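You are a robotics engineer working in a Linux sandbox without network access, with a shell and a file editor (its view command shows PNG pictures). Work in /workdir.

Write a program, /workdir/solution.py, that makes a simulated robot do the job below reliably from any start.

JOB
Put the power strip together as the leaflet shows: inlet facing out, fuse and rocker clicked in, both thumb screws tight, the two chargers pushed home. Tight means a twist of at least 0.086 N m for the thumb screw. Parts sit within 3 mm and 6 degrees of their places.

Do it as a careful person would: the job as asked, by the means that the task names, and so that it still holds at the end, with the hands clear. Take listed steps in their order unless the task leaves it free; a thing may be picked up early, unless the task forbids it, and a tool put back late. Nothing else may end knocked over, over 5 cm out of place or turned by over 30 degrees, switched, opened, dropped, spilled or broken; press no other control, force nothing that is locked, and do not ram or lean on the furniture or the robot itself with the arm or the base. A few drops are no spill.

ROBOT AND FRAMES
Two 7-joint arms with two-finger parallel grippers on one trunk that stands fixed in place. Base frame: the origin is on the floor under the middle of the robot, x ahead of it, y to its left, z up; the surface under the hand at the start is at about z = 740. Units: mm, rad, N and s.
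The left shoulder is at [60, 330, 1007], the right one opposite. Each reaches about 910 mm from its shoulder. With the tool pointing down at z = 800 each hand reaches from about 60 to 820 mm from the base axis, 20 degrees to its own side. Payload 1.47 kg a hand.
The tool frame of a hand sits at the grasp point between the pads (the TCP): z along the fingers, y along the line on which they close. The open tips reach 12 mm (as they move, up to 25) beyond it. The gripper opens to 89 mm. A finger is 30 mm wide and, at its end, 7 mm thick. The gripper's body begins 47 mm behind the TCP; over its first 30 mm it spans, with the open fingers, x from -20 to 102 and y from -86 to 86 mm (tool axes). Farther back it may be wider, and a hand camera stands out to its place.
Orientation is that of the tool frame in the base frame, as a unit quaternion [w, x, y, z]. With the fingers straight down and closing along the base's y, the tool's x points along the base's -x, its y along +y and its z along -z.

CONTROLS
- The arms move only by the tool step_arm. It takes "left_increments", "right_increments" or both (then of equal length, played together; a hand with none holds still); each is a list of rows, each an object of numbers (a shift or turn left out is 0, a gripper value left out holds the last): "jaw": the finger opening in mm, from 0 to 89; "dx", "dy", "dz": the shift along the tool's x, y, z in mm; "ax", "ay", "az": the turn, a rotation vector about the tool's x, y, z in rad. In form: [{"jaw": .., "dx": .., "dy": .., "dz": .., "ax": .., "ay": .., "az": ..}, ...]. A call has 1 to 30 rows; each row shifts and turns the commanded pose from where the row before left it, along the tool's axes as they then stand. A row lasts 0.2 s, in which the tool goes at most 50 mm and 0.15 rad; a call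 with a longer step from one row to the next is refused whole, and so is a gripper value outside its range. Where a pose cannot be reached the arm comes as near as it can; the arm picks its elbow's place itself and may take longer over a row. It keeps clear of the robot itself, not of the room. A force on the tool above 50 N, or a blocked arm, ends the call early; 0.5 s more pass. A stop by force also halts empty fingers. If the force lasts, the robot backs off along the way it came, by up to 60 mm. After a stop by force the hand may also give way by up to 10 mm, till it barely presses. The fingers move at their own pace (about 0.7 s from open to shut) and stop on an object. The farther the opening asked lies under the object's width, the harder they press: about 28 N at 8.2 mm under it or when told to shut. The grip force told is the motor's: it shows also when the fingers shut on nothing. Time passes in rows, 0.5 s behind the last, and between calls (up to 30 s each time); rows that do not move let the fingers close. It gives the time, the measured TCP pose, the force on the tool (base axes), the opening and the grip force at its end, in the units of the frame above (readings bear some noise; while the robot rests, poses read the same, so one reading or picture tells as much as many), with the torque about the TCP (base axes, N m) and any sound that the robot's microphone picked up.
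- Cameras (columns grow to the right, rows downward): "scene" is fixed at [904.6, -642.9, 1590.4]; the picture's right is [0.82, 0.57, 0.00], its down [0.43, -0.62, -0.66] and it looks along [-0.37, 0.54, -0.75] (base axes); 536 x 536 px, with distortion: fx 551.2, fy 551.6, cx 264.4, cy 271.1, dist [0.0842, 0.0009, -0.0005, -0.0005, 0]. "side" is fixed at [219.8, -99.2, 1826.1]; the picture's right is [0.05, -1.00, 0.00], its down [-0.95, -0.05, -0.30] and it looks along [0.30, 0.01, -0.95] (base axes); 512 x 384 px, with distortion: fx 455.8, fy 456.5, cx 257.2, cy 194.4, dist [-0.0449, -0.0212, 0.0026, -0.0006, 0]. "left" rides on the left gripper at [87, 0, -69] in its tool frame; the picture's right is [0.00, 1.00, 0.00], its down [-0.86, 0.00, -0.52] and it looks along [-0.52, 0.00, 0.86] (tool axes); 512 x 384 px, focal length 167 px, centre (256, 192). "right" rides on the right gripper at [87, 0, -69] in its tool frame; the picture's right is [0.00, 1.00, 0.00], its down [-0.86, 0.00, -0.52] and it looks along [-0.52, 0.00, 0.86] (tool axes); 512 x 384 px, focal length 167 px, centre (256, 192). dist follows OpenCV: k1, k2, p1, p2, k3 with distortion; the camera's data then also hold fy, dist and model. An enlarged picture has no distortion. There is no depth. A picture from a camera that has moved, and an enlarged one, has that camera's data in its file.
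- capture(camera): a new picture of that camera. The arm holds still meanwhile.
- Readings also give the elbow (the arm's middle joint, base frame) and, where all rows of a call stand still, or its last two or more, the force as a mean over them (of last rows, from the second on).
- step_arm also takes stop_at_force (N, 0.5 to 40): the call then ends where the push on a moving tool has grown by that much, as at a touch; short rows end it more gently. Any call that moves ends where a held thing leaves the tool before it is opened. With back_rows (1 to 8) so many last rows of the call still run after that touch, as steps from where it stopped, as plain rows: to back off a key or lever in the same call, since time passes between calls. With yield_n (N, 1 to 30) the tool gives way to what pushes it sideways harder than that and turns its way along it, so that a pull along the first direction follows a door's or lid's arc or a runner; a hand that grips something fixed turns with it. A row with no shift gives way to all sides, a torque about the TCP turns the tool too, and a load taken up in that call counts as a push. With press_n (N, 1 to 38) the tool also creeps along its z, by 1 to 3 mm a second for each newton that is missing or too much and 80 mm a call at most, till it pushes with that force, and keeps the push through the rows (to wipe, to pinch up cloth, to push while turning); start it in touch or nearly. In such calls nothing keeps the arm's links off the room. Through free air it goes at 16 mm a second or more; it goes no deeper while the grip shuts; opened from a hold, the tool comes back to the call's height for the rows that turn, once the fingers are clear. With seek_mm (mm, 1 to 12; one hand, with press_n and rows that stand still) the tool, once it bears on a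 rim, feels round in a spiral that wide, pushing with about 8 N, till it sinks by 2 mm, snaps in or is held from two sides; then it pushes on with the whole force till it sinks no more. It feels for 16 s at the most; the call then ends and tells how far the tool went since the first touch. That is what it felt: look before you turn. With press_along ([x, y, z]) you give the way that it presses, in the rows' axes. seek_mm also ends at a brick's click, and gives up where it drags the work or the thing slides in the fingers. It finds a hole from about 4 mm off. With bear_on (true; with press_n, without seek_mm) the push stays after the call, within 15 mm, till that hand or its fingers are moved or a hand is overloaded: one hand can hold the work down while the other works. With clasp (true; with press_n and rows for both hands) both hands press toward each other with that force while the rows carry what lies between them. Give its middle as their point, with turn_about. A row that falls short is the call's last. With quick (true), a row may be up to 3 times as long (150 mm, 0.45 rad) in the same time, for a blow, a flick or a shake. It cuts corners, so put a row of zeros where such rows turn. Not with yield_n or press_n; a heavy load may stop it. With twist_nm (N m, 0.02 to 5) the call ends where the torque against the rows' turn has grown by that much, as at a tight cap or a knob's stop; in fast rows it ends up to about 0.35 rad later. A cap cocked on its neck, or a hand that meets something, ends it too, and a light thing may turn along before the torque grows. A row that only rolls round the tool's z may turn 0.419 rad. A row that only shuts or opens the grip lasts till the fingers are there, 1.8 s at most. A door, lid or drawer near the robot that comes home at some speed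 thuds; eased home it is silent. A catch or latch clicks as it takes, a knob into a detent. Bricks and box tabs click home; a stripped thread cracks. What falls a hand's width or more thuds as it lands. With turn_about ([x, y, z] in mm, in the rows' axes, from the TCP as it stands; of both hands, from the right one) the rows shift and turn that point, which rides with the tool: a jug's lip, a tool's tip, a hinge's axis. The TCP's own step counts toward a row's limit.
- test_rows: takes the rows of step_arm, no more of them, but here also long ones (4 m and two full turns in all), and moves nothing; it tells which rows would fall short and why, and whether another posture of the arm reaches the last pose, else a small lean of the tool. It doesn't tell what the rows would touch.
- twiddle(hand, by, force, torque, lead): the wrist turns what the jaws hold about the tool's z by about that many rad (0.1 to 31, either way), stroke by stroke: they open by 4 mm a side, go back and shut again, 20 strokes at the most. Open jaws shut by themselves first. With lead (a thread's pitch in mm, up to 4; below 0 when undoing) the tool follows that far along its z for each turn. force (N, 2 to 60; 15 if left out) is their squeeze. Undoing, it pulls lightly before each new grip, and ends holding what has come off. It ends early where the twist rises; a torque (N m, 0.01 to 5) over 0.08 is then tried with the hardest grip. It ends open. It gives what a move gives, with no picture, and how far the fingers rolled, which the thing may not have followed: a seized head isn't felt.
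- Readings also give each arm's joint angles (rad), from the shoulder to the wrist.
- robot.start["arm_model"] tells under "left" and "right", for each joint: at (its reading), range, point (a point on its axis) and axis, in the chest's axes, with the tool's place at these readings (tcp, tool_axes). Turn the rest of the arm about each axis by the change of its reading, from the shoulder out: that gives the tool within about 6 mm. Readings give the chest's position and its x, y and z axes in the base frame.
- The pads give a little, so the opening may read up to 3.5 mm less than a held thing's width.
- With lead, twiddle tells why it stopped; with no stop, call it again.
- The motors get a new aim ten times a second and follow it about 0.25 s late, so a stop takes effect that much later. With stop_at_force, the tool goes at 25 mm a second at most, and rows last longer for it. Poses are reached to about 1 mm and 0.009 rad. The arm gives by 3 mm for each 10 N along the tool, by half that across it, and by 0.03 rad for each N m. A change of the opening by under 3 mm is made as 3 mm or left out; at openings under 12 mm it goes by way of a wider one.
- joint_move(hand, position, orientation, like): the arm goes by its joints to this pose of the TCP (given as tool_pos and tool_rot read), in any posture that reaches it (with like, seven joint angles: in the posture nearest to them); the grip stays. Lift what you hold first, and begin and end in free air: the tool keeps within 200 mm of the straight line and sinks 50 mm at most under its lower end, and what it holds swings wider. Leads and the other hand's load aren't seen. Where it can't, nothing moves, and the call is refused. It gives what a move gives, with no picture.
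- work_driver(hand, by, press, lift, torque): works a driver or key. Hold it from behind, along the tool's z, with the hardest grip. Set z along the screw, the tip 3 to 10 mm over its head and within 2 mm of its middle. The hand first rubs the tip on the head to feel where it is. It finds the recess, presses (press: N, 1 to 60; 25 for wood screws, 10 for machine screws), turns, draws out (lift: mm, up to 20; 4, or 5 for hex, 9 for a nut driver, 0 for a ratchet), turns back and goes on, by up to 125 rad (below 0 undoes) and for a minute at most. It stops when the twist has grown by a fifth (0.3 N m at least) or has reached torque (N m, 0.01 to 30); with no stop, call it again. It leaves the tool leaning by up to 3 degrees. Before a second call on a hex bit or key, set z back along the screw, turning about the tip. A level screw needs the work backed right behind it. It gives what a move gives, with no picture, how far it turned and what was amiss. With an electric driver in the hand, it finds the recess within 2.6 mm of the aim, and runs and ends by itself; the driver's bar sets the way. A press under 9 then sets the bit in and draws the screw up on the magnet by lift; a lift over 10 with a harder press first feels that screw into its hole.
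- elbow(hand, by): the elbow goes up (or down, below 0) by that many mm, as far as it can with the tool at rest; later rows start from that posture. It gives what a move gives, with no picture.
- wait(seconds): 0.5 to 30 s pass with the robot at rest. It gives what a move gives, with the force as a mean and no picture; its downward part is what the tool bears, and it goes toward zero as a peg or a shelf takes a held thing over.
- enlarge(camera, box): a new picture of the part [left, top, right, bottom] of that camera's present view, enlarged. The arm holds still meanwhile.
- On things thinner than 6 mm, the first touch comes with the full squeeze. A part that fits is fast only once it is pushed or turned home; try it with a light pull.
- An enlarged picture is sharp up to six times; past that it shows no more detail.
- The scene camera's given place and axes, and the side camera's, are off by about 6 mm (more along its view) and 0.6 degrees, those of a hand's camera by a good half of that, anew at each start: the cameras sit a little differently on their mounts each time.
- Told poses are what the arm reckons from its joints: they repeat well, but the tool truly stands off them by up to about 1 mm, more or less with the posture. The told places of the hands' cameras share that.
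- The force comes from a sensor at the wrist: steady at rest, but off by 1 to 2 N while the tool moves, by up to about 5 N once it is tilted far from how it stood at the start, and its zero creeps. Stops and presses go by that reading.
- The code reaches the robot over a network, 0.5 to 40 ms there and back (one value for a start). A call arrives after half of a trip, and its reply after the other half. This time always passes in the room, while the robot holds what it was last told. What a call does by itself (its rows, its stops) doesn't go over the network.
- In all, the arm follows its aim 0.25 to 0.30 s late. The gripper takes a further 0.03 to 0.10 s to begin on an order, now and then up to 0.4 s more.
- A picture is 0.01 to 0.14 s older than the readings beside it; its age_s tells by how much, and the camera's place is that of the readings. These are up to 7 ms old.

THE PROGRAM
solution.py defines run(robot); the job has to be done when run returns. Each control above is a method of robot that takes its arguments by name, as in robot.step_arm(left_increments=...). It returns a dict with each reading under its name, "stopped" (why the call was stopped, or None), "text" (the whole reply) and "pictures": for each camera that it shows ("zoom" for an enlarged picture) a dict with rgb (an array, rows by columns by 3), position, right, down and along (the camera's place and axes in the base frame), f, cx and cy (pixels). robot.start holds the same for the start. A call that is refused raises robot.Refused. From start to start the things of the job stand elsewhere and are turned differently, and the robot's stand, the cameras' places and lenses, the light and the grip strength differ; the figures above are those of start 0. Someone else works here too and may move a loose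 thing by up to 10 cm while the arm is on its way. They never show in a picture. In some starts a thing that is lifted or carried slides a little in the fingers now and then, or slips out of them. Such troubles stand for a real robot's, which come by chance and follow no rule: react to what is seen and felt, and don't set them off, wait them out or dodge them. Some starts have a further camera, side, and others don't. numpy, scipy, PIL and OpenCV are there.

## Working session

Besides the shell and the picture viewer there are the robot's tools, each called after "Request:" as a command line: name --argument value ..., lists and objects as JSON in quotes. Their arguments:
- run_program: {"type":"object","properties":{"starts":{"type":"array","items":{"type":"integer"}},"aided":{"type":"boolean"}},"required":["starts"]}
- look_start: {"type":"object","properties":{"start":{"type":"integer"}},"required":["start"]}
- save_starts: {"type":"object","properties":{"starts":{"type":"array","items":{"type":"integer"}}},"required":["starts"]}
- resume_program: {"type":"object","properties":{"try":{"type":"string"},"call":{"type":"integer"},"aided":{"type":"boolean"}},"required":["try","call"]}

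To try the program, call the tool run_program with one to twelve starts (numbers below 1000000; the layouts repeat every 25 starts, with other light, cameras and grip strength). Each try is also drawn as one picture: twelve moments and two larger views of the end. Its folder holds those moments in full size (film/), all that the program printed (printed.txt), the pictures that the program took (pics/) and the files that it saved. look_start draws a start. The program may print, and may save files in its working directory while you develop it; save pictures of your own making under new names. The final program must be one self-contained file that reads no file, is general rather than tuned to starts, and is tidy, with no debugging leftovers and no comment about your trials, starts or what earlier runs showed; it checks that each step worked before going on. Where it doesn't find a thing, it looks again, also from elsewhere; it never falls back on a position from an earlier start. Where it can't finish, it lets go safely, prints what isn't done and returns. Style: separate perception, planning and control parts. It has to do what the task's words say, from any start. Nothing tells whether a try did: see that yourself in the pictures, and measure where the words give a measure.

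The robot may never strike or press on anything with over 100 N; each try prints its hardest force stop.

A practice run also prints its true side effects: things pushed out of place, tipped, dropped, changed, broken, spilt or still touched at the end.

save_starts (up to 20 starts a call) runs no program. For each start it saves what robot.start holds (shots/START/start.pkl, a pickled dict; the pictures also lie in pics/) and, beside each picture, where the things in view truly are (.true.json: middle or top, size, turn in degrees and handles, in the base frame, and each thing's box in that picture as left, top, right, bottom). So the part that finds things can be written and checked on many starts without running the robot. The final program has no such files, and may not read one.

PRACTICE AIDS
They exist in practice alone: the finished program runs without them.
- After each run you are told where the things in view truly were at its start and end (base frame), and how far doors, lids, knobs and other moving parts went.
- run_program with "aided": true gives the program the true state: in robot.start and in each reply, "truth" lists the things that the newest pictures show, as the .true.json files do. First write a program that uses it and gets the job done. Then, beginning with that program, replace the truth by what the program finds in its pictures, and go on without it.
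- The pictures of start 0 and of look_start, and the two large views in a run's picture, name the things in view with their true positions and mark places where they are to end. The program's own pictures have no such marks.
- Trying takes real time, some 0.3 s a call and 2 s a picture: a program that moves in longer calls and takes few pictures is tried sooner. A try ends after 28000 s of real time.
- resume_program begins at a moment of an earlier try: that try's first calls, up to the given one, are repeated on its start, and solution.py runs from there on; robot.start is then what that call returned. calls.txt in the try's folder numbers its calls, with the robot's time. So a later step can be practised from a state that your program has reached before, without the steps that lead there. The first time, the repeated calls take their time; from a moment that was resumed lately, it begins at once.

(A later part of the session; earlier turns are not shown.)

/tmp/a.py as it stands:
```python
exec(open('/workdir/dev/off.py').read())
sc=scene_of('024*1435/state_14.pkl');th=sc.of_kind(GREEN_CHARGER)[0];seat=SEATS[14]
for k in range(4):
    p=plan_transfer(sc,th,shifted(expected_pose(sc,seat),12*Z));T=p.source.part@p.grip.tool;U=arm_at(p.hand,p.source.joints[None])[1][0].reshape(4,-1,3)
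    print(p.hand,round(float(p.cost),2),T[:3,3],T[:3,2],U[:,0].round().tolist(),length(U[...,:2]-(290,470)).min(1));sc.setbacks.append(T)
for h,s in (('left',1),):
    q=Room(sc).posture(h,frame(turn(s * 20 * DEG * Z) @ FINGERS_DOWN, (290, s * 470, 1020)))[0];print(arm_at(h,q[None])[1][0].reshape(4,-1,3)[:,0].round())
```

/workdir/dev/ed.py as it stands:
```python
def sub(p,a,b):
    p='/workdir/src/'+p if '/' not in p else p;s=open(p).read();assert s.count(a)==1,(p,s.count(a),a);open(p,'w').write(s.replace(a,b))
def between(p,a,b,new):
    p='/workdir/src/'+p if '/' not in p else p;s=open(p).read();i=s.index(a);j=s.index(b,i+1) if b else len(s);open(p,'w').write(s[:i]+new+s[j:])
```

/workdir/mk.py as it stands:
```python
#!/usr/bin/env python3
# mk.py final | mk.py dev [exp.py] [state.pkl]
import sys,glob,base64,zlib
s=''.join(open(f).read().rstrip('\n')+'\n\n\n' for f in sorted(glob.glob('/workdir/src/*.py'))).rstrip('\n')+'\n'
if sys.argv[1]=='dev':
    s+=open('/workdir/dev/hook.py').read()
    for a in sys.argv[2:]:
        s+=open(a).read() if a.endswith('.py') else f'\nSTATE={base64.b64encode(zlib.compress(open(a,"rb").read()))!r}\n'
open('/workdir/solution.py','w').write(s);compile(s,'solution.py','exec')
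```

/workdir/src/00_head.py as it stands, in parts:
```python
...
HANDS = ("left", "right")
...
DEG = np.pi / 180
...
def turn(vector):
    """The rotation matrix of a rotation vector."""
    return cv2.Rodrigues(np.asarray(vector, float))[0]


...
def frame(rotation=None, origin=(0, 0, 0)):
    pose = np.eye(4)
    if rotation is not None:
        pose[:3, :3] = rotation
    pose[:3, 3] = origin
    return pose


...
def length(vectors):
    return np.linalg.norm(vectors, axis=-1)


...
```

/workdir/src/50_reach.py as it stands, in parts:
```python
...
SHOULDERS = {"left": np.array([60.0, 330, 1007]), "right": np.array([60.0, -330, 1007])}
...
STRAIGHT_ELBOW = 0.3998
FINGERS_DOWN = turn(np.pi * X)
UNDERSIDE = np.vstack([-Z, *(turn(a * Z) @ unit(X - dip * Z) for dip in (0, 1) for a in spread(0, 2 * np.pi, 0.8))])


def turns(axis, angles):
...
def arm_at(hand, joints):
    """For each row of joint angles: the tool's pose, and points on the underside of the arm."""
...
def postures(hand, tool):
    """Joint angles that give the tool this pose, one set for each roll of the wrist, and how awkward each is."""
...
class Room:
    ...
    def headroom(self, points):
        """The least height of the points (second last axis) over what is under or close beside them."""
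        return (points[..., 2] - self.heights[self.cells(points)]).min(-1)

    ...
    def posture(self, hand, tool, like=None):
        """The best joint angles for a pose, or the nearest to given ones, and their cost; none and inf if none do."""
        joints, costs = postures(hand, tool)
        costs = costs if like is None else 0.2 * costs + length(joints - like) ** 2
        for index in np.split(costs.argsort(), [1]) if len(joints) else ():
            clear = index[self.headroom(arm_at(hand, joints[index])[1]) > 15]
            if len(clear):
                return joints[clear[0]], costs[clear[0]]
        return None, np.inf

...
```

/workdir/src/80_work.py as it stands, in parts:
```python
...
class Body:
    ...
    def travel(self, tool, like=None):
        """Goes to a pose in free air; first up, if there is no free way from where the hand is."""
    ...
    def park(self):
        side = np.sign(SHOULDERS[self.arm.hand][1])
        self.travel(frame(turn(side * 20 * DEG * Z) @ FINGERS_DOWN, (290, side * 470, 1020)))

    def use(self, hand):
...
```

```bash
cd /workdir && export OMP_NUM_THREADS=1 && python3 - <<'E'
exec(open('/workdir/dev/ed.py').read())
sub('50_reach.py','''FINGERS_DOWN = turn(np.pi * X)
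''','''FINGERS_DOWN = turn(np.pi * X)
PARKED = {hand: frame(turn(side * 20 * DEG * Z) @ FINGERS_DOWN, (290, side * 470, 1020))
          for hand, side in zip(HANDS, (1, -1))}
''')
sub('50_reach.py','''            clear = index[self.headroom(arm_at(hand, joints[index])[1]) > 15]
''','''            undersides = arm_at(hand, joints[index])[1]
            clear = index[(self.headroom(undersides) > 15) & (length(undersides[..., :2] - other_hand).min(1) > 215)]
''')
sub('50_reach.py','''        joints, costs = postures(hand, tool)
''','''        joints, costs = postures(hand, tool)
        other_hand = PARKED[HANDS[1 - HANDS.index(hand)]][:2, 3]
''')
sub('80_work.py','''        side = np.sign(SHOULDERS[self.arm.hand][1])
        self.travel(frame(turn(side * 20 * DEG * Z) @ FINGERS_DOWN, (290, side * 470, 1020)))
''','''        self.travel(PARKED[self.arm.hand])
''')
E
python3 /tmp/a.py | head -2; sed -n 1,40p dev/t_plan.py | cut -c1-220
```

```text
left 6.01 [340.61 288.71 771.94] [-0.01  0.09 -1.  ] [[88.0, 453.0, 1187.0], [227.0, 393.0, 1099.0], [294.0, 324.0, 944.0], [343.0, 267.0, 961.0]] [120.21  41.63  76.75 160.69]
left 6.29 [340.61 288.71 771.94] [-0.01  0.09 -1.  ] [[89.0, 459.0, 1184.0], [228.0, 397.0, 1097.0], [295.0, 325.0, 944.0], [343.0, 267.0, 961.0]] [120.6   39.4   75.67 160.69]
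exec(open('/workdir/dev/off.py').read())
KINDS={k.name:k for k in [*COUNTS,LEAFLET]}
def load(st):
    th,lo,hi=pickle.load(open(f'/workdir/d2/scene{st}.pkl','rb'));sc=Scene();sc.things=[Thing(KINDS[n],p,s) for n,p,s in th];sc.table_low,sc.table_high=lo,hi;return sc
def desc(T): return f'{np.arccos(np.clip(-T[2,2],-1,1))/DEG:.0f}'
if __name__=='__main__':
  for st in map(int,sys.argv[1:]):
    sc=load(st);base=sc.of_kind(BASE)[0];out=[];T0=time.time()
    for seat in SEATS:
        goal=shifted(base.pose@seat.pose,seat.standoff*Z);t0=time.time();txt=seat.kind.name[:4]+':'
        for k in range(5):
            c=[(plan_transfer(sc,t,goal),t) for t in sc.of_kind(seat.kind) if t.loose]
            p,t=min(c,key=lambda a:a[0].cost if a[0] else 99)
            if not p: txt+=f'NONE{t.position.round()}';break
            txt+=f'{p.hand[0]}{desc(p.source.part@p.grip.tool)}>{desc(p.target.part@p.grip.tool)},{p.cost:.1f}'+('' if p.final else '+')
            t.pose=p.target.part
            if p.final: break
        t.pose=base.pose@seat.pose;t.seat=seat;out+=[txt+(f'({time.time()-t0:.0f}s)' if time.time()-t0>4 else '')]*int(not p or k>0 or p.cost>2.9 or time.time()-t0>4 or seat.kind is COVER)
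    print(st,f'{time.time()-T0:.0f}s',' '.join(out),flush=True)
```

```bash
cd /workdir && export OMP_NUM_THREADS=1 && (python3 dev/t_plan.py 101 228 354 406 532 659 > /tmp/o1 2>&1 & python3 dev/t_plan.py 712 840 916 1017 1120 1224 > /tmp/o2 2>&1; wait); cat /tmp/o1 /tmp/o2 | cut -c1-330; ./mk.py dev; cat dev/sm.sh
```

```text
101 68s eart:l30>30,3.5 rail:l30>30,3.0 rail:l45>45,4.1 fuse:r0>0,4.9(19s) cove:r45>45,3.0(5s) thum:l0>90,5.2(9s) thum:l15>0,10.6+r0>90,5.2(6s) gree:l60>30,9.4+l60>30,2.6(6s) yell:r34>60,4.2(4s)
228 46s fuse:r0>0,4.8(30s) cove:r0>0,1.0 thum:l0>90,5.1(7s) thum:r60>30,6.0(4s) gree:r55>45,3.0 yell:l40>60,3.0
354 40s eart:l45>45,4.9 rail:l30>30,3.6 fuse:r0>0,4.8(24s) cove:r15>15,1.8 thum:l15>75,5.5(6s) thum:l15>15,9.3+r0>90,5.0(6s) gree:l40>60,3.7 yell:r25>75,3.3
406 59s fuse:r0>15,4.8(30s) cove:r0>0,1.0 thum:l0>90,5.4(12s) thum:NONE[ 520. -203.  752.](9s) gree:l21>75,6.3 yell:r35>60,4.5
532 29s rail:l33>30,3.4 fuse:l0>0,4.7(13s) cove:r45>45,13.2+l15>15,1.3 thum:l12>75,4.8(5s) thum:l0>90,5.5 gree:r55>45,3.0 yell:l0>0,7.0+r55>45,2.9(5s)
659 32s rail:l28>30,4.4 fuse:l0>0,4.8(20s) cove:r45>45,12.8+r0>0,1.3 thum:l15>75,6.2(6s) thum:l15>90,7.2 gree:r58>45,3.3 yell:l55>45,3.8
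712 83s eart:l30>30,3.9 rail:l27>30,3.2 rail:l30>30,3.8 fuse:r0>0,4.7(25s) cove:r0>0,1.7 thum:r15>90,7.0(12s) thum:l15>0,11.1+r0>90,5.1(12s) gree:r26>25,5.9+r55>45,2.8(9s)
840 63s eart:r30>30,3.7 rail:l30>30,3.0 rail:l30>30,3.6 fuse:r0>15,4.9(22s) sock:r15>15,4.3+r0>0,1.2 cove:r45>45,12.5+r0>0,1.0 thum:r15>15,9.8+r0>90,5.3(21s) thum:l0>0,10.3+r0>90,5.1(10s) gree:l44>60,4.5 yell:r55>45,3.0
916 48s eart:l0>66,9.2+l30>0,2.6 fuse:r0>0,4.7(26s) cove:r0>0,1.1 thum:l15>75,5.6(7s) thum:l0>0,9.0+r0>90,5.0(9s) yell:l55>45,3.1
1017 44s rail:l4>0,3.0 fuse:l0>0,5.1(28s) cove:r0>0,1.0 thum:r0>90,5.2(7s) thum:l0>90,6.3(5s) gree:r57>45,3.0 yell:r40>60,3.4
1120 34s rail:l30>30,3.4 fuse:r0>0,4.7(26s) cove:r0>0,1.1 thum:r11>75,4.9 thum:r3>90,5.3 yell:l55>45,3.0
1224 52s fuse:r0>0,4.7(38s) cove:r0>0,1.1 thum:l0>90,5.3 thum:r0>90,5.2 gree:l0>0,5.8+l40>60,3.1(6s)
#!/bin/bash
# short summary of the logs of a run number
for d in /workdir/runs/$1*; do echo "## $(basename $d) $(grep '== state end' $d/log.txt)"; grep -n "^>>\|Error" $d/log.txt | cut -c1-${2:-130}; done
```

Request:
run_program --starts '[1450,1451,1452,1453,1454,1455,1456,1459,1462,1465,1466,1471]' --aided true

```text
start 1450: the program ran to its end; ended at 1313 s after 704 calls; force stops 0; side effects: none; picture: runs/025_start1450/film.png
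truly, at the start (base frame, mm): copper earth bar middle [568.0, 260.0, 757.0], turned -77.0 degrees; brass contact rail middle [642.0, 316.0, 758.0], turned 81.0 degrees; brass contact rail middle [711.0, 143.0, 750.0], turned 90.0 degrees; mains inlet middle [462.0, -21.0, 752.0], turned -15.0 degrees; switch block middle [437.0, 102.0, 759.0], turned -133.0 degrees; socket cup middle [448.0, -328.0, 758.0], turned -173.0 degrees; socket cup middle [453.0, -236.0, 758.0], turned -161.0 degrees; socket cup middle [459.0, -522.0, 758.0], turned -75.0 degrees; socket cup middle [604.0, -400.0, 758.0], turned -47.0 degrees; strip cover middle [697.0, -137.0, 756.0], turned -86.0 degrees; cartridge fuse middle [426.0, -68.0, 743.0], turned -92.0 degrees; red rocker middle [482.0, -145.0, 748.0], turned -1.0 degrees; thumb screw middle [748.0, 146.0, 749.0], turned -166.0 degrees; thumb screw middle [431.0, -156.0, 749.0], turned 62.0 degrees; green charger middle [821.0, 206.0, 758.0], turned -108.0 degrees; yellow charger middle [467.0, 40.0, 758.0], turned -10.0 degrees
truly, at the end (base frame, mm): copper earth bar middle [584.0, -118.0, 762.0], turned 90.0 degrees; brass contact rail middle [575.0, -118.0, 763.0], turned 90.0 degrees; brass contact rail middle [594.0, -118.0, 763.0], turned 90.0 degrees; mains inlet middle [584.0, 66.0, 765.0], turned -90.0 degrees; switch block middle [584.0, -3.0, 772.0], turned 90.0 degrees; socket cup middle [584.0, -141.0, 771.0], turned 90.0 degrees; socket cup middle [584.0, -187.0, 771.0], turned 90.0 degrees; socket cup middle [584.0, -95.0, 771.0], turned 90.0 degrees; socket cup middle [584.0, -49.0, 771.0], turned 90.0 degrees; strip cover middle [584.0, -79.0, 775.0], turned -90.0 degrees; cartridge fuse middle [584.0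, 25.0, 766.0], turned 90.0 degrees; red rocker middle [584.0, -3.0, 793.0], turned 89.0 degrees; thumb screw middle [584.0, -224.0, 792.0], turned -176.0 degrees; thumb screw middle [584.0, 47.0, 792.0], turned 64.0 degrees; green charger middle [584.0, -49.0, 792.0], turned 90.0 degrees; yellow charger middle [583.0, -141.0, 792.0], turned -90.0 degrees

start 1451: the program ran to its end; ended at 1351 s after 702 calls; force stops 0; side effects: none; picture: runs/025_start1451/film.png
truly, at the start (base frame, mm): copper earth bar middle [682.0, 200.0, 757.0], turned -84.0 degrees; brass contact rail middle [791.0, 61.0, 750.0], turned 3.0 degrees; brass contact rail middle [763.0, 190.0, 758.0], turned -90.0 degrees; mains inlet middle [558.0, 79.0, 752.0], turned 98.0 degrees; switch block middle [619.0, -157.0, 759.0], turned 83.0 degrees; socket cup middle [623.0, -449.0, 758.0], turned 104.0 degrees; socket cup middle [745.0, -458.0, 758.0], turned -77.0 degrees; socket cup middle [693.0, -546.0, 758.0], turned 160.0 degrees; socket cup middle [592.0, -525.0, 758.0], turned 27.0 degrees; strip cover middle [818.0, -175.0, 756.0], turned -104.0 degrees; cartridge fuse middle [581.0, -198.0, 743.0], turned -81.0 degrees; red rocker middle [557.0, -240.0, 748.0], turned -129.0 degrees; thumb screw middle [529.0, 191.0, 749.0], turned 64.0 degrees; thumb screw middle [620.0, -49.0, 749.0], turned -83.0 degrees; green charger middle [855.0, 166.0, 758.0], turned 53.0 degrees; yellow charger middle [607.0, 12.0, 758.0], turned -155.0 degrees
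truly, at the end (base frame, mm): copper earth bar middle [685.0, -169.0, 762.0], turned -90.0 degrees; brass contact rail middle [675.0, -169.0, 763.0], turned 90.0 degrees; brass contact rail middle [694.0, -169.0, 763.0], turned -90.0 degrees; mains inlet middle [684.0, 15.0, 765.0], turned -90.0 degrees; switch block middle [684.0, -54.0, 772.0], turned -90.0 degrees; socket cup middle [685.0, -100.0, 771.0], turned -90.0 degrees; socket cup middle [684.0, -238.0, 771.0], turned 90.0 degrees; socket cup middle [684.0, -146.0, 771.0], turned -90.0 degrees; socket cup middle [685.0, -192.0, 771.0], turned -90.0 degrees; strip cover middle [684.0, -130.0, 775.0], turned -90.0 degrees; cartridge fuse middle [685.0, -26.0, 766.0], turned 90.0 degrees; red rocker middle [684.0, -54.0, 793.0], turned -90.0 degrees; thumb screw middle [684.0, -4.0, 792.0], turned -165.0 degrees; thumb screw middle [685.0, -275.0, 792.0], turned 5.0 degrees; green charger middle [684.0, -100.0, 792.0], turned -90.0 degrees; yellow charger middle [684.0, -192.0, 792.0], turned -90.0 degrees

start 1452: the program ran to its end; ended at 1188 s after 611 calls; force stops 0; side effects: none; picture: runs/025_start1452/film.png
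truly, at the start (base frame, mm): copper earth bar middle [649.0, 364.0, 757.0], turned -85.0 degrees; brass contact rail middle [731.0, 284.0, 758.0], turned 87.0 degrees; brass contact rail middle [815.0, 278.0, 750.0], turned -94.0 degrees; mains inlet middle [566.0, 45.0, 752.0], turned -97.0 degrees; switch block middle [506.0, 52.0, 759.0], turned -120.0 degrees; socket cup middle [692.0, -345.0, 758.0], turned -16.0 degrees; socket cup middle [736.0, -264.0, 758.0], turned 106.0 degrees; socket cup middle [564.0, -207.0, 758.0], turned -179.0 degrees; socket cup middle [602.0, -382.0, 758.0], turned 27.0 degrees; strip cover middle [751.0, -23.0, 756.0], turned 93.0 degrees; cartridge fuse middle [493.0, -93.0, 743.0], turned -104.0 degrees; red rocker middle [548.0, -290.0, 748.0], turned -69.0 degrees; thumb screw middle [742.0, 168.0, 749.0], turned 39.0 degrees; thumb screw middle [626.0, 469.0, 749.0], turned 62.0 degrees; green charger middle [486.0, 164.0, 758.0], turned 164.0 degrees; yellow charger middle [477.0, 274.0, 758.0], turned 82.0 degrees
truly, at the end (base frame, mm): copper earth bar middle [634.0, -69.0, 762.0], turned 90.0 degrees; brass contact rail middle [644.0, -69.0, 763.0], turned 90.0 degrees; brass contact rail middle [625.0, -69.0, 763.0], turned -90.0 degrees; mains inlet middle [634.0, 114.0, 765.0], turned -90.0 degrees; switch block middle [634.0, 46.0, 772.0], turned 90.0 degrees; socket cup middle [634.0, 0.0, 771.0], turned 90.0 degrees; socket cup middle [634.0, -92.0, 771.0], turned -90.0 degrees; socket cup middle [634.0, -46.0, 771.0], turned -90.0 degrees; socket cup middle [634.0, -138.0, 771.0], turned -90.0 degrees; strip cover middle [634.0, -30.0, 775.0], turned -90.0 degrees; cartridge fuse middle [635.0, 74.0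, 766.0], turned 90.0 degrees; red rocker middle [634.0, 46.0, 793.0], turned -90.0 degrees; thumb screw middle [634.0, -175.0, 792.0], turned -176.0 degrees; thumb screw middle [634.0, 96.0, 792.0], turned 169.0 degrees; green charger middle [634.0, 0.0, 792.0], turned 90.0 degrees; yellow charger middle [633.0, -92.0, 792.0], turned 90.0 degrees

start 1453: the program ran to its end; ended at 1331 s after 687 calls; force stops 0; side effects: none; picture: runs/025_start1453/film.png
truly, at the start (base frame, mm): copper earth bar middle [272.0, 53.0, 749.0], turned 86.0 degrees; brass contact rail middle [448.0, 229.0, 758.0], turned -92.0 degrees; brass contact rail middle [554.0, 137.0, 750.0], turned -115.0 degrees; mains inlet middle [311.0, -246.0, 752.0], turned -17.0 degrees; switch block middle [331.0, 50.0, 759.0], turned 26.0 degrees; socket cup middle [510.0, -372.0, 758.0], turned -47.0 degrees; socket cup middle [461.0, -297.0, 758.0], turned -99.0 degrees; socket cup middle [299.0, -386.0, 758.0], turned 50.0 degrees; socket cup middle [623.0, -357.0, 758.0], turned 38.0 degrees; strip cover middle [548.0, -140.0, 756.0], turned -85.0 degrees; cartridge fuse middle [350.0, -171.0, 743.0], turned -69.0 degrees; red rocker middle [283.0, -127.0, 748.0], turned 44.0 degrees; thumb screw middle [393.0, 360.0, 749.0], turned -56.0 degrees; thumb screw middle [277.0, 246.0, 749.0], turned -17.0 degrees; green charger middle [300.0, 349.0, 758.0], turned -134.0 degrees; yellow charger middle [675.0, 314.0, 758.0], turned 89.0 degrees
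truly, at the end (base frame, mm): copper earth bar middle [435.0, -119.0, 762.0], turned -90.0 degrees; brass contact rail middle [426.0, -119.0, 763.0], turned 90.0 degrees; brass contact rail middle [445.0, -119.0, 763.0], turned 90.0 degrees; mains inlet middle [435.0, 64.0, 765.0], turned -90.0 degrees; switch block middle [435.0, -4.0, 772.0], turned -90.0 degrees; socket cup middle [435.0, -50.0, 771.0], turned 90.0 degrees; socket cup middle [435.0, -96.0, 771.0], turned 90.0 degrees; socket cup middle [435.0, -142.0, 771.0], turned 90.0 degrees; socket cup middle [436.0, -188.0, 771.0], turned -90.0 degrees; strip cover middle [436.0, -80.0, 775.0], turned -90.0 degrees; cartridge fuse middle [436.0, 24.0, 766.0], turned 90.0 degrees; red rocker middle [435.0, -4.0, 793.0], turned -90.0 degrees; thumb screw middle [435.0, 46.0, 792.0], turned -169.0 degrees; thumb screw middle [436.0, -225.0, 792.0], turned -174.0 degrees; green charger middle [435.0, -50.0, 792.0], turned 90.0 degrees; yellow charger middle [435.0, -142.0, 792.0], turned 90.0 degrees

start 1454: the program ran to its end; ended at 1325 s after 733 calls; force stops 0; side effects: none; picture: runs/025_start1454/film.png
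truly, at the start (base frame, mm): copper earth bar middle [894.0, 162.0, 749.0], turned 159.0 degrees; brass contact rail middle [630.0, 213.0, 758.0], turned 95.0 degrees; brass contact rail middle [692.0, 90.0, 758.0], turned -6.0 degrees; mains inlet middle [560.0, -168.0, 752.0], turned -9.0 degrees; switch block middle [454.0, -186.0, 759.0], turned 14.0 degrees; socket cup middle [526.0, -375.0, 758.0], turned 63.0 degrees; socket cup middle [662.0, -485.0, 758.0], turned 64.0 degrees; socket cup middle [641.0, -345.0, 758.0], turned -117.0 degrees; socket cup middle [609.0, -600.0, 758.0], turned -74.0 degrees; strip cover middle [776.0, -236.0, 756.0], turned -89.0 degrees; cartridge fuse middle [504.0, -78.0, 743.0], turned -69.0 degrees; red rocker middle [508.0, -294.0, 748.0], turned 130.0 degrees; thumb screw middle [725.0, 69.0, 749.0], turned -169.0 degrees; thumb screw middle [453.0, 81.0, 749.0], turned -66.0 degrees; green charger middle [497.0, 151.0, 758.0], turned 8.0 degrees; yellow charger middle [515.0, 3.0, 758.0], turned 54.0 degrees
truly, at the end (base frame, mm): copper earth bar middle [634.0, -169.0, 762.0], turned 90.0 degrees; brass contact rail middle [625.0, -169.0, 763.0], turned 90.0 degrees; brass contact rail middle [644.0, -169.0, 763.0], turned -90.0 degrees; mains inlet middle [634.0, 15.0, 765.0], turned -90.0 degrees; switch block middle [634.0, -53.0, 772.0], turned 90.0 degrees; socket cup middle [634.0, -192.0, 771.0], turned -90.0 degrees; socket cup middle [634.0, -146.0, 771.0], turned -90.0 degrees; socket cup middle [634.0, -238.0, 771.0], turned 90.0 degrees; socket cup middle [634.0, -99.0, 771.0], turned 90.0 degrees; strip cover middle [634.0, -130.0, 775.0], turned -90.0 degrees; cartridge fuse middle [635.0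, -26.0, 766.0], turned 90.0 degrees; red rocker middle [634.0, -53.0, 793.0], turned -90.0 degrees; thumb screw middle [634.0, -275.0, 792.0], turned 135.0 degrees; thumb screw middle [634.0, -4.0, 792.0], turned -139.0 degrees; green charger middle [633.0, -99.0, 792.0], turned 90.0 degrees; yellow charger middle [633.0, -192.0, 792.0], turned -90.0 degrees

start 1455: the program ran to its end; ended at 1173 s after 606 calls; force stops 0; side effects: none; picture: runs/025_start1455/film.png
truly, at the start (base frame, mm): copper earth bar middle [625.0, 190.0, 757.0], turned -90.0 degrees; brass contact rail middle [688.0, 190.0, 758.0], turned -87.0 degrees; brass contact rail middle [837.0, 109.0, 750.0], turned -123.0 degrees; mains inlet middle [452.0, -75.0, 752.0], turned 25.0 degrees; switch block middle [620.0, -328.0, 759.0], turned -161.0 degrees; socket cup middle [724.0, -390.0, 758.0], turned 175.0 degrees; socket cup middle [568.0, -574.0, 758.0], turned 52.0 degrees; socket cup middle [526.0, -219.0, 758.0], turned -14.0 degrees; socket cup middle [621.0, -449.0, 758.0], turned 111.0 degrees; strip cover middle [727.0, -153.0, 756.0], turned -95.0 degrees; cartridge fuse middle [501.0, -44.0, 743.0], turned -90.0 degrees; red rocker middle [565.0, -360.0, 748.0], turned -180.0 degrees; thumb screw middle [825.0, -51.0, 749.0], turned -88.0 degrees; thumb screw middle [516.0, -83.0, 749.0], turned -150.0 degrees; green charger middle [463.0, 27.0, 758.0], turned -74.0 degrees; yellow charger middle [479.0, 252.0, 758.0], turned 102.0 degrees
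truly, at the end (base frame, mm): copper earth bar middle [635.0, -169.0, 762.0], turned -90.0 degrees; brass contact rail middle [644.0, -169.0, 763.0], turned -90.0 degrees; brass contact rail middle [625.0, -169.0, 763.0], turned -90.0 degrees; mains inlet middle [635.0, 14.0, 765.0], turned -90.0 degrees; switch block middle [635.0, -54.0, 772.0], turned 90.0 degrees; socket cup middle [634.0, -192.0, 771.0], turned -90.0 degrees; socket cup middle [634.0, -238.0, 771.0], turned -90.0 degrees; socket cup middle [634.0, -100.0, 771.0], turned 90.0 degrees; socket cup middle [635.0, -146.0, 771.0], turned -90.0 degrees; strip cover middle [634.0, -130.0, 775.0], turned -90.0 degrees; cartridge fuse middle [635.0, -26.0, 766.0], turned -90.0 degrees; red rocker middle [635.0, -54.0, 793.0], turned -90.0 degrees; thumb screw middle [635.0, -275.0, 792.0], turned -43.0 degrees; thumb screw middle [635.0, -4.0, 792.0], turned -160.0 degrees; green charger middle [634.0, -100.0, 792.0], turned -90.0 degrees; yellow charger middle [634.0, -192.0, 792.0], turned 90.0 degrees

start 1456: the program ran to its end; ended at 1237 s after 657 calls; force stops 0; side effects: none; picture: runs/025_start1456/film.png
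truly, at the start (base frame, mm): copper earth bar middle [525.0, 240.0, 757.0], turned -90.0 degrees; brass contact rail middle [563.0, 244.0, 758.0], turned -95.0 degrees; brass contact rail middle [699.0, 191.0, 755.0], turned -171.0 degrees; mains inlet middle [469.0, -119.0, 752.0], turned 134.0 degrees; switch block middle [700.0, 137.0, 759.0], turned -4.0 degrees; socket cup middle [493.0, -312.0, 758.0], turned 97.0 degrees; socket cup middle [445.0, -390.0, 758.0], turned -106.0 degrees; socket cup middle [569.0, -352.0, 758.0], turned -68.0 degrees; socket cup middle [697.0, -334.0, 758.0], turned -161.0 degrees; strip cover middle [676.0, -95.0, 756.0], turned -85.0 degrees; cartridge fuse middle [439.0, 16.0, 743.0], turned -66.0 degrees; red rocker middle [372.0, -190.0, 748.0], turned 75.0 degrees; thumb screw middle [638.0, -101.0, 749.0], turned -174.0 degrees; thumb screw middle [415.0, 254.0, 749.0], turned -23.0 degrees; green charger middle [622.0, 121.0, 758.0], turned -84.0 degrees; yellow charger middle [454.0, 79.0, 758.0], turned -146.0 degrees
truly, at the end (base frame, mm): copper earth bar middle [535.0, -118.0, 762.0], turned 90.0 degrees; brass contact rail middle [525.0, -118.0, 763.0], turned -90.0 degrees; brass contact rail middle [544.0, -118.0, 763.0], turned -90.0 degrees; mains inlet middle [534.0, 66.0, 765.0], turned -90.0 degrees; switch block middle [534.0, -3.0, 772.0], turned 90.0 degrees; socket cup middle [534.0, -95.0, 771.0], turned -90.0 degrees; socket cup middle [534.0, -141.0, 771.0], turned 90.0 degrees; socket cup middle [534.0, -49.0, 771.0], turned 90.0 degrees; socket cup middle [534.0, -187.0, 771.0], turned 90.0 degrees; strip cover middle [534.0, -79.0, 775.0], turned -90.0 degrees; cartridge fuse middle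 [534.0, 25.0, 766.0], turned -90.0 degrees; red rocker middle [534.0, -3.0, 793.0], turned -89.0 degrees; thumb screw middle [534.0, -224.0, 792.0], turned -165.0 degrees; thumb screw middle [534.0, 47.0, 792.0], turned -163.0 degrees; green charger middle [533.0, -49.0, 792.0], turned 90.0 degrees; yellow charger middle [533.0, -141.0, 792.0], turned -90.0 degrees

start 1459: the program ran to its end; ended at 1303 s after 684 calls; force stops 0; side effects: none; picture: runs/025_start1459/film.png
truly, at the start (base frame, mm): copper earth bar middle [675.0, 290.0, 757.0], turned -90.0 degrees; brass contact rail middle [771.0, 437.0, 750.0], turned 164.0 degrees; brass contact rail middle [812.0, 344.0, 756.0], turned 18.0 degrees; mains inlet middle [534.0, 288.0, 752.0], turned 95.0 degrees; switch block middle [602.0, 45.0, 759.0], turned -79.0 degrees; socket cup middle [521.0, -289.0, 758.0], turned 99.0 degrees; socket cup middle [672.0, -276.0, 758.0], turned 120.0 degrees; socket cup middle [525.0, -81.0, 758.0], turned -146.0 degrees; socket cup middle [682.0, -380.0, 758.0], turned -112.0 degrees; strip cover middle [810.0, -28.0, 756.0], turned -87.0 degrees; cartridge fuse middle [581.0, 6.0, 743.0], turned -115.0 degrees; red rocker middle [573.0, 150.0, 748.0], turned 157.0 degrees; thumb screw middle [763.0, 232.0, 757.0], turned -56.0 degrees; thumb screw middle [822.0, 165.0, 749.0], turned 74.0 degrees; green charger middle [514.0, 107.0, 758.0], turned -112.0 degrees; yellow charger middle [559.0, 213.0, 758.0], turned -100.0 degrees
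truly, at the end (base frame, mm): copper earth bar middle [685.0, -70.0, 762.0], turned -90.0 degrees; brass contact rail middle [694.0, -70.0, 763.0], turned 90.0 degrees; brass contact rail middle [675.0, -70.0, 763.0], turned 90.0 degrees; mains inlet middle [684.0, 114.0, 765.0], turned -90.0 degrees; switch block middle [684.0, 45.0, 772.0], turned 90.0 degrees; socket cup middle [684.0, -1.0, 771.0], turned 90.0 degrees; socket cup middle [684.0, -47.0, 771.0], turned -90.0 degrees; socket cup middle [684.0, -139.0, 771.0], turned 90.0 degrees; socket cup middle [684.0, -92.0, 771.0], turned 90.0 degrees; strip cover middle [684.0, -31.0, 775.0], turned -90.0 degrees; cartridge fuse middle [685.0, 73.0, 766.0], turned 90.0 degrees; red rocker middle [684.0, 45.0, 793.0], turned -90.0 degrees; thumb screw middle [684.0, 95.0, 792.0], turned 91.0 degrees; thumb screw middle [684.0, -176.0, 792.0], turned 164.0 degrees; green charger middle [683.0, -1.0, 792.0], turned -90.0 degrees; yellow charger middle [684.0, -93.0, 792.0], turned 90.0 degrees

start 1462: the program ran to its end; ended at 1098 s after 601 calls; force stops 0; side effects: none; picture: runs/025_start1462/film.png
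truly, at the start (base frame, mm): copper earth bar middle [609.0, 280.0, 755.0], turned 91.0 degrees; brass contact rail middle [652.0, 192.0, 758.0], turned 85.0 degrees; brass contact rail middle [745.0, 232.0, 750.0], turned -65.0 degrees; mains inlet middle [486.0, 62.0, 752.0], turned 142.0 degrees; switch block middle [527.0, -38.0, 759.0], turned -30.0 degrees; socket cup middle [585.0, -465.0, 758.0], turned 138.0 degrees; socket cup middle [737.0, -485.0, 758.0], turned -89.0 degrees; socket cup middle [551.0, -249.0, 758.0], turned -12.0 degrees; socket cup middle [549.0, -333.0, 758.0], turned -14.0 degrees; strip cover middle [774.0, -268.0, 756.0], turned -74.0 degrees; cartridge fuse middle [476.0, -220.0, 743.0], turned -97.0 degrees; red rocker middle [571.0, -399.0, 748.0], turned -176.0 degrees; thumb screw middle [748.0, -9.0, 749.0], turned 143.0 degrees; thumb screw middle [572.0, -152.0, 749.0], turned -43.0 degrees; green charger middle [800.0, -53.0, 758.0], turned -149.0 degrees; yellow charger middle [483.0, -121.0, 758.0], turned -83.0 degrees
truly, at the end (base frame, mm): copper earth bar middle [635.0, -219.0, 762.0], turned 90.0 degrees; brass contact rail middle [644.0, -219.0, 763.0], turned 90.0 degrees; brass contact rail middle [625.0, -219.0, 763.0], turned -90.0 degrees; mains inlet middle [634.0, -36.0, 765.0], turned -90.0 degrees; switch block middle [634.0, -104.0, 772.0], turned 90.0 degrees; socket cup middle [634.0, -196.0, 771.0], turned -90.0 degrees; socket cup middle [634.0, -288.0, 771.0], turned 90.0 degrees; socket cup middle [634.0, -150.0, 771.0], turned 90.0 degrees; socket cup middle [634.0, -243.0, 771.0], turned 90.0 degrees; strip cover middle [635.0, -181.0, 775.0], turned -90.0 degrees; cartridge fuse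 middle [635.0, -76.0, 766.0], turned -90.0 degrees; red rocker middle [634.0, -104.0, 793.0], turned -90.0 degrees; thumb screw middle [634.0, -54.0, 792.0], turned 136.0 degrees; thumb screw middle [635.0, -325.0, 792.0], turned -60.0 degrees; green charger middle [634.0, -150.0, 792.0], turned 90.0 degrees; yellow charger middle [633.0, -243.0, 792.0], turned -90.0 degrees

start 1465: the program ran to its end; ended at 1541 s after 813 calls; force stops 0; side effects: none; picture: runs/025_start1465/film.png
truly, at the start (base frame, mm): copper earth bar middle [675.0, 190.0, 757.0], turned -90.0 degrees; brass contact rail middle [719.0, 190.0, 758.0], turned -90.0 degrees; brass contact rail middle [759.0, 160.0, 758.0], turned -103.0 degrees; mains inlet middle [640.0, 355.0, 752.0], turned -67.0 degrees; switch block middle [591.0, -46.0, 759.0], turned 39.0 degrees; socket cup middle [835.0, -403.0, 758.0], turned -99.0 degrees; socket cup middle [571.0, -432.0, 758.0], turned 125.0 degrees; socket cup middle [671.0, -373.0, 758.0], turned -180.0 degrees; socket cup middle [592.0, -318.0, 758.0], turned -83.0 degrees; strip cover middle [841.0, -22.0, 756.0], turned 92.0 degrees; cartridge fuse middle [546.0, -96.0, 743.0], turned -80.0 degrees; red rocker middle [527.0, -180.0, 748.0], turned 156.0 degrees; thumb screw middle [657.0, 180.0, 757.0], turned 83.0 degrees; thumb screw middle [754.0, -44.0, 749.0], turned 21.0 degrees; green charger middle [627.0, 64.0, 763.0], turned -160.0 degrees; yellow charger middle [521.0, 171.0, 758.0], turned -106.0 degrees
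truly, at the end (base frame, mm): copper earth bar middle [685.0, -169.0, 762.0], turned -90.0 degrees; brass contact rail middle [675.0, -169.0, 763.0], turned -90.0 degrees; brass contact rail middle [694.0, -169.0, 763.0], turned -90.0 degrees; mains inlet middle [684.0, 14.0, 765.0], turned -90.0 degrees; switch block middle [684.0, -54.0, 772.0], turned -90.0 degrees; socket cup middle [684.0, -238.0, 771.0], turned 90.0 degrees; socket cup middle [685.0, -146.0, 771.0], turned -90.0 degrees; socket cup middle [684.0, -101.0, 771.0], turned -90.0 degrees; socket cup middle [684.0, -192.0, 771.0], turned 90.0 degrees; strip cover middle [684.0, -130.0, 775.0], turned -90.0 degrees; cartridge fuse middle [685.0, -26.0, 766.0], turned -90.0 degrees; red rocker middle [684.0, -54.0, 793.0], turned -90.0 degrees; thumb screw middle [684.0, -275.0, 792.0], turned -86.0 degrees; thumb screw middle [684.0, -4.0, 792.0], turned -179.0 degrees; green charger middle [683.0, -101.0, 791.0], turned -90.0 degrees; yellow charger middle [683.0, -193.0, 792.0], turned -90.0 degrees

start 1466: the program ran to its end; ended at 1321 s after 672 calls; force stops 0; side effects: none; picture: runs/025_start1466/film.png
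truly, at the start (base frame, mm): copper earth bar middle [701.0, 327.0, 743.0], turned 90.0 degrees; brass contact rail middle [619.0, 290.0, 758.0], turned -90.0 degrees; brass contact rail middle [615.0, 156.0, 750.0], turned -180.0 degrees; mains inlet middle [454.0, -207.0, 752.0], turned -143.0 degrees; switch block middle [435.0, 54.0, 759.0], turned -53.0 degrees; socket cup middle [554.0, -244.0, 758.0], turned 129.0 degrees; socket cup middle [615.0, -329.0, 758.0], turned -91.0 degrees; socket cup middle [504.0, -339.0, 758.0], turned 21.0 degrees; socket cup middle [493.0, -140.0, 758.0], turned 46.0 degrees; strip cover middle [700.0, -107.0, 756.0], turned -87.0 degrees; cartridge fuse middle [428.0, 10.0, 743.0], turned -110.0 degrees; red rocker middle [517.0, 101.0, 748.0], turned -65.0 degrees; thumb screw middle [767.0, 92.0, 749.0], turned -40.0 degrees; thumb screw middle [565.0, 272.0, 757.0], turned -11.0 degrees; green charger middle [548.0, 452.0, 758.0], turned -93.0 degrees; yellow charger middle [446.0, 388.0, 758.0], turned 148.0 degrees
truly, at the end (base frame, mm): copper earth bar middle [585.0, -69.0, 762.0], turned -90.0 degrees; brass contact rail middle [594.0, -69.0, 763.0], turned -90.0 degrees; brass contact rail middle [575.0, -69.0, 763.0], turned -90.0 degrees; mains inlet middle [585.0, 115.0, 765.0], turned -90.0 degrees; switch block middle [584.0, 46.0, 772.0], turned 90.0 degrees; socket cup middle [584.0, 1.0, 771.0], turned -90.0 degrees; socket cup middle [584.0, -46.0, 771.0], turned 90.0 degrees; socket cup middle [584.0, -91.0, 771.0], turned -90.0 degrees; socket cup middle [584.0, -138.0, 771.0], turned -90.0 degrees; strip cover middle [584.0, -30.0, 775.0], turned -90.0 degrees; cartridge fuse middle [585.0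, 74.0, 766.0], turned 90.0 degrees; red rocker middle [584.0, 46.0, 793.0], turned -90.0 degrees; thumb screw middle [585.0, 96.0, 792.0], turned -133.0 degrees; thumb screw middle [585.0, -175.0, 792.0], turned -120.0 degrees; green charger middle [584.0, 1.0, 792.0], turned 90.0 degrees; yellow charger middle [584.0, -91.0, 792.0], turned 90.0 degrees

start 1471: the program ran to its end; ended at 1290 s after 710 calls; force stops 0; side effects: none; picture: runs/025_start1471/film.png
truly, at the start (base frame, mm): copper earth bar middle [625.0, 290.0, 757.0], turned -90.0 degrees; brass contact rail middle [692.0, 298.0, 758.0], turned -86.0 degrees; brass contact rail middle [654.0, 175.0, 750.0], turned 179.0 degrees; mains inlet middle [807.0, 54.0, 752.0], turned -178.0 degrees; switch block middle [491.0, 49.0, 759.0], turned 105.0 degrees; socket cup middle [585.0, -288.0, 758.0], turned -68.0 degrees; socket cup middle [545.0, -164.0, 758.0], turned 95.0 degrees; socket cup middle [694.0, -293.0, 758.0], turned -10.0 degrees; socket cup middle [537.0, -375.0, 758.0], turned -127.0 degrees; strip cover middle [733.0, -76.0, 756.0], turned -84.0 degrees; cartridge fuse middle [501.0, -82.0, 743.0], turned -111.0 degrees; red rocker middle [563.0, -75.0, 748.0], turned 65.0 degrees; thumb screw middle [500.0, 151.0, 749.0], turned -49.0 degrees; thumb screw middle [579.0, 432.0, 749.0], turned -171.0 degrees; green charger middle [826.0, 232.0, 758.0], turned -113.0 degrees; yellow charger middle [503.0, 404.0, 758.0], turned 53.0 degrees
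truly, at the end (base frame, mm): copper earth bar middle [635.0, -69.0, 762.0], turned 90.0 degrees; brass contact rail middle [625.0, -70.0, 763.0], turned -90.0 degrees; brass contact rail middle [644.0, -69.0, 763.0], turned 90.0 degrees; mains inlet middle [634.0, 114.0, 765.0], turned -90.0 degrees; switch block middle [634.0, 45.0, 772.0], turned 90.0 degrees; socket cup middle [634.0, -46.0, 771.0], turned 90.0 degrees; socket cup middle [634.0, -93.0, 771.0], turned -90.0 degrees; socket cup middle [634.0, -1.0, 771.0], turned 90.0 degrees; socket cup middle [634.0, -138.0, 771.0], turned 90.0 degrees; strip cover middle [635.0, -31.0, 775.0], turned -90.0 degrees; cartridge fuse middle [634.0, 74.0, 766.0], turned 90.0 degrees; red rocker middle [634.0, 45.0, 793.0], turned -90.0 degrees; thumb screw middle [634.0, 96.0, 792.0], turned 87.0 degrees; thumb screw middle [634.0, -175.0, 792.0], turned 178.0 degrees; green charger middle [634.0, -1.0, 791.0], turned -90.0 degrees; yellow charger middle [634.0, -93.0, 792.0], turned 90.0 degrees
```

```bash
cd /workdir && dev/sm.sh 025 110 | grep -v 'is assembled'; for r in runs/025*; do grep -H 'STUDIED' $r/log.txt | sed 's/runs.025_start//;s/.log.txt: *STUDIED//' ; done | cut -c1-110
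```

```text
## 025_start1450 == state end call 700 cpu 323
## 025_start1451 == state end call 700 cpu 275
669:>> thumb screw: the fingers shut to 0.0 mm, not on the thumb screw
759:>> green charger: the fingers shut to 48.8 mm, not on the green charger
## 025_start1452 == state end call 608 cpu 192
## 025_start1453 == state end call 669 cpu 323
567:>> thumb screw: the arm was stopped on its way: stopped (left hand): the arm was blocked; the commanded po
672:>> thumb screw: a move fell short: out of reach
732:>> thumb screw: a move fell short: out of reach
## 025_start1454 == state end call 733 cpu 276
209:>> rail: the part slipped from the fingers
## 025_start1455 == state end call 604 cpu 192
## 025_start1456 == state end call 654 cpu 283
794:>> yellow charger: the part slipped from the fingers
## 025_start1459 == state end call 682 cpu 245
550:>> cover: the cover doesn't sit as it should
## 025_start1462 == state end call 600 cpu 217
## 025_start1465 == state end call 813 cpu 390
860:>> green charger: the hand met something on its way down
887:>> green charger: the hand met something on its way down
918:>> green charger: the green charger isn't made out between the fingers
## 025_start1466 == state end call 671 cpu 314
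540:>> rocker: the fingers shut to 0.0 mm, not on the rocker
## 025_start1471 == state end call 708 cpu 237
137:>> rail: the part slipped from the fingers
1450 cover s0.86 kept True [ 714.3  -215.61  756.5 ] -86 0 26s
1451 socket cup s0.92 kept True [ 692.87 -545.86  758.  ] 161 0 24s
1451 thumb screw s0.69 kept True [536.74  51.85 748.88] 70 90 11s
1451 green charger s0.75 kept True [853.43 158.02 757.56] -126 100 25s
1453 thumb screw s0.73 kept True [433.97  43.3  800.47] 162 90 18s
1453 thumb screw s0.76 kept True [ 434.74 -224.39  796.59] 15 1 18s
1454 rail s0.74 kept True [629.36 213.06 757.74] 95 0 10s
1454 green charger s0.72 kept True [497.63 151.04 757.56] -172 100 21s
1456 yellow charger s0.71 kept True [433.22  45.5  757.56] 178 100 40s
1459 cover s0.91 kept True [684.16 -31.24 776.3 ] -90 1 34s
1465 thumb screw s0.48 kept True [657.17 181.06 756.89] 173 90 10s
1465 green charger s0.58 kept True [627.94  63.14 764.28] -160 101 36s
1465 green charger s0.60 kept True [630.61  61.84 764.8 ] -165 100 44s
1465 green charger s0.71 kept True [559.25  -3.48 758.  ] 168 90 36s
1466 inlet s0.72 kept True [ 454.23 -206.33  752.5 ] -144 0 36s
1466 rocker s0.74 kept True [502.04 162.55 748.  ] 111 0 32s
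1471 rail s0.79 kept True [691.4  301.3  758.21] 94 0 8s
```

```bash
cd /workdir && sed -n '548,572p;660,674p;722,733p' runs/025*1453/log.txt | grep -v 'rescan\|TRUE' | cut -c1-260
```

```text
STEP 12 thumb screw
 plan thumb screw [392.8  359.74 748.83] 13.1s ('left', 'w', 18.0, 'lean', 0, 90, 'cost', 5.01, True, array([-17.  ,   0.  ,  18.96]))
 plan thumb screw [276.78 245.87 748.84] 13.9s ('left', 'w', 18.0, 'lean', 0, 90, 'cost', 6.46, True, array([-17.  ,   0.  ,  18.96]))
  #430 t658.8 join l n0 j  [382.7 374.1 817.7] F [0.2 0.2 0.8] w 88.8 0.1 dq 0.03
  fit#431 follow thumb screw e0.75 c0.81 seen1.00 d [ 0.31  0.05 -0.23] [ 0.01  0.01 -0.25] at [393.12 359.79 748.6 ] 
  fit#432 follow green charger e0.58 c0.91 seen1.00 d [ 0.71 -2.14  0.35] [-0.   -0.02 -0.  ] at [299.7  347.89 758.08] 
  #433 t661.2 step l n4 j32.0  [383.1 373.7 817.9] F [0.2 0.2 0.5] w 32.1 0.1 
  #434 t662.0 step l n1 j  [384.1 374.  818.1] F [0.3 0.3 0.6] w 32.1 0.0 
  #435 t664.5 step l n10 j {'stop_at_force': 5} [383.5 373.5 768. ] F [0.4 0.4 0.5] w 32.1 0.0 
  #436 t666.5 step l n12 j {'stop_at_force': 3} [383.7 374.  764.7] F [0.1 0.6 1.2] w 32.1 0.1  stopped in row 7 (left hand): force
  #437 t667.2 step l n1 j  [383.6 373.8 766.8] F [0.2 0.5 0.4] w 32.1 0.0 
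  #438 t668.6 step l n3 j0.0  [383.7 373.8 766.9] F [0.3 0.3 0.5] w 18.1 27.8 
  #439 t670.3 step l n6 j  [383.7 373.4 815.3] F [0.3 0.1 0.4] w 18.1 28.0 
  fit#440 held thumb screw e0.77 c0.63 seen0.77 d [-0.5   0.04 -0.59] [ 0.01  0.16 -0.11] at [393.3  359.09 796.96] 0.77/0.79
  REFUSED joint_move it found no way there; nothing moved
  #441 t674.0 join l n0 j  [473.5 149.3 901.4] F [0.  0.2 0.3] w 18.1 27.8 dq 0.02
  #442 t677.0 join l n0 j  [456.9  61.9 854.5] F [0.4 0.8 0. ] w 18.1 27.4 dq 0.10 the left wrist leant on something, up to 35 N stopped (left hand): the arm was blocked
>> thumb screw: the arm was stopped on its way: stopped (left hand): the arm was blocked; the commanded pose is now the measured one
  FORGET thumb screw [442.  53. 836.] assemble
  #443 t678.4 step l n4 j  [456.8  62.1 884.9] F [0.4 0.7 0.2] w 18.1 27.8 
  #444 t684.8 step l n30 j {'stop_at_force': 3.5} [457.4  63.1 821.2] F [0.2 0.2 0.9] w 18.1 28.0  the left wrist leant on something, up to 8 N stopped in row 29 (left hand): force
  #445 t685.9 step l n2 j30.1  [457.4  63.1 821.2] F [0.1 0.5 0.3] w 30.5 0.0 
  #446 t687.4 step l n5 j  [456.   63.1 866.7] F [0.3 1.1 0.3] w 30.5 0.0 
== state 13 call 509 cpu 263
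STEP 13 thumb screw
 plan thumb screw [276.78 245.87 748.84] 4.8s ('right', 'w', 18.0, 'lean', 60, 30, 'cost', 5.95, True, array([-8.  ,  0.  , 29.55]))
  #510 t945.0 join l n0 j  [ 289.5  470.2 1020.4] F [0.8 0.4 0.6] w 88.8 0.1 dq 0.02
  #511 t947.1 join r n0 j  [ 498.9 -208.   980.2] F [ 0.1 -0.6  0. ] w 88.3 0.0 dq 0.12
  REFUSED joint_move it found no way there; nothing moved
  #512 t948.5 join r n0 j  [461.2  40.1 911.6] F [ 0.4 -0.8 -0.2] w 88.3 0.2 dq 0.02
  REFUSED joint_move it found no way there; nothing moved
  #513 t950.4 join r n0 j  [379.6 158.7 868.3] F [ 0.2 -0.3  0.1] w 88.3 0.0 dq 0.00
  REFUSED joint_move it found no way there; nothing moved
  REFUSED joint_move it found no way there; nothing moved
  #514 t951.9 step r n3 j  [368.1 167.7 864.6] F [-0.1 -0.4  0. ] w 88.3 0.0  right hand out of reach, approached as far as the arm can: row 1 (row 1: the arm would meet the other arm; short by 13.0 mm and 0.017 rad)
>> thumb screw: a move fell short: out of reach
  #515 t953.5 step r n5 j  [369.2 167.9 909.4] F [-0.1 -0.3 -0.1] w 88.3 0.0 
  #516 t955.4 join r n0 j  [ 481.8 -259.9 1007.5] F [ 0.1 -0.6  0.4] w 88.3 0.1 dq 0.09
  #555 t1006.6 step l n4 j89.0  [ 417.2 -224.7  857.5] F [0.9 0.5 0.8] w 88.8 0.2 
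  fit#556 locate cover e0.88 c0.98 seen0.16 d [ 0.05  0.   -0.16] [ 0.04  0.02 -0.05] at [434.8  -79.56 775.34] 
  fit#557 inspect thumb screw e0.68 c1.00 seen1.00 d [ 0.06 -0.05  3.79] [ 0.01 -0.   -0.  ] at [ 434.75 -224.62  795.54] 0.28/0.68/0.68
  misfit [0.05 0.06 3.79 0.01]
  REFUSED joint_move it found no way there; nothing moved
  REFUSED joint_move it found no way there; nothing moved
  #558 t1008.9 step l n2 j  [ 419.  -226.4  902.5] F [1.1 0.6 0.1] w 88.8 0.0 
  REFUSED joint_move it found no way there; nothing moved
  #559 t1009.9 step l n2 j  [ 418.4 -224.9  939.9] F [0.5 0.9 0.6] w 88.8 0.1  left hand out of reach, approached as far as the arm can: row 2 (row 2: the arm would meet the other arm; short by 8.0 mm and 0.0 rad)
>> thumb screw: a move fell short: out of reach
  #560 t1010.6 step l n5 j  [ 418.2 -224.8  940.9] F [0.7 0.7 0.5] w 88.8 0.0  left hand out of reach, approached as far as the arm can: row 1 (row 1: the arm would meet the other arm; short by 4.0 mm and 0.0 rad)
```

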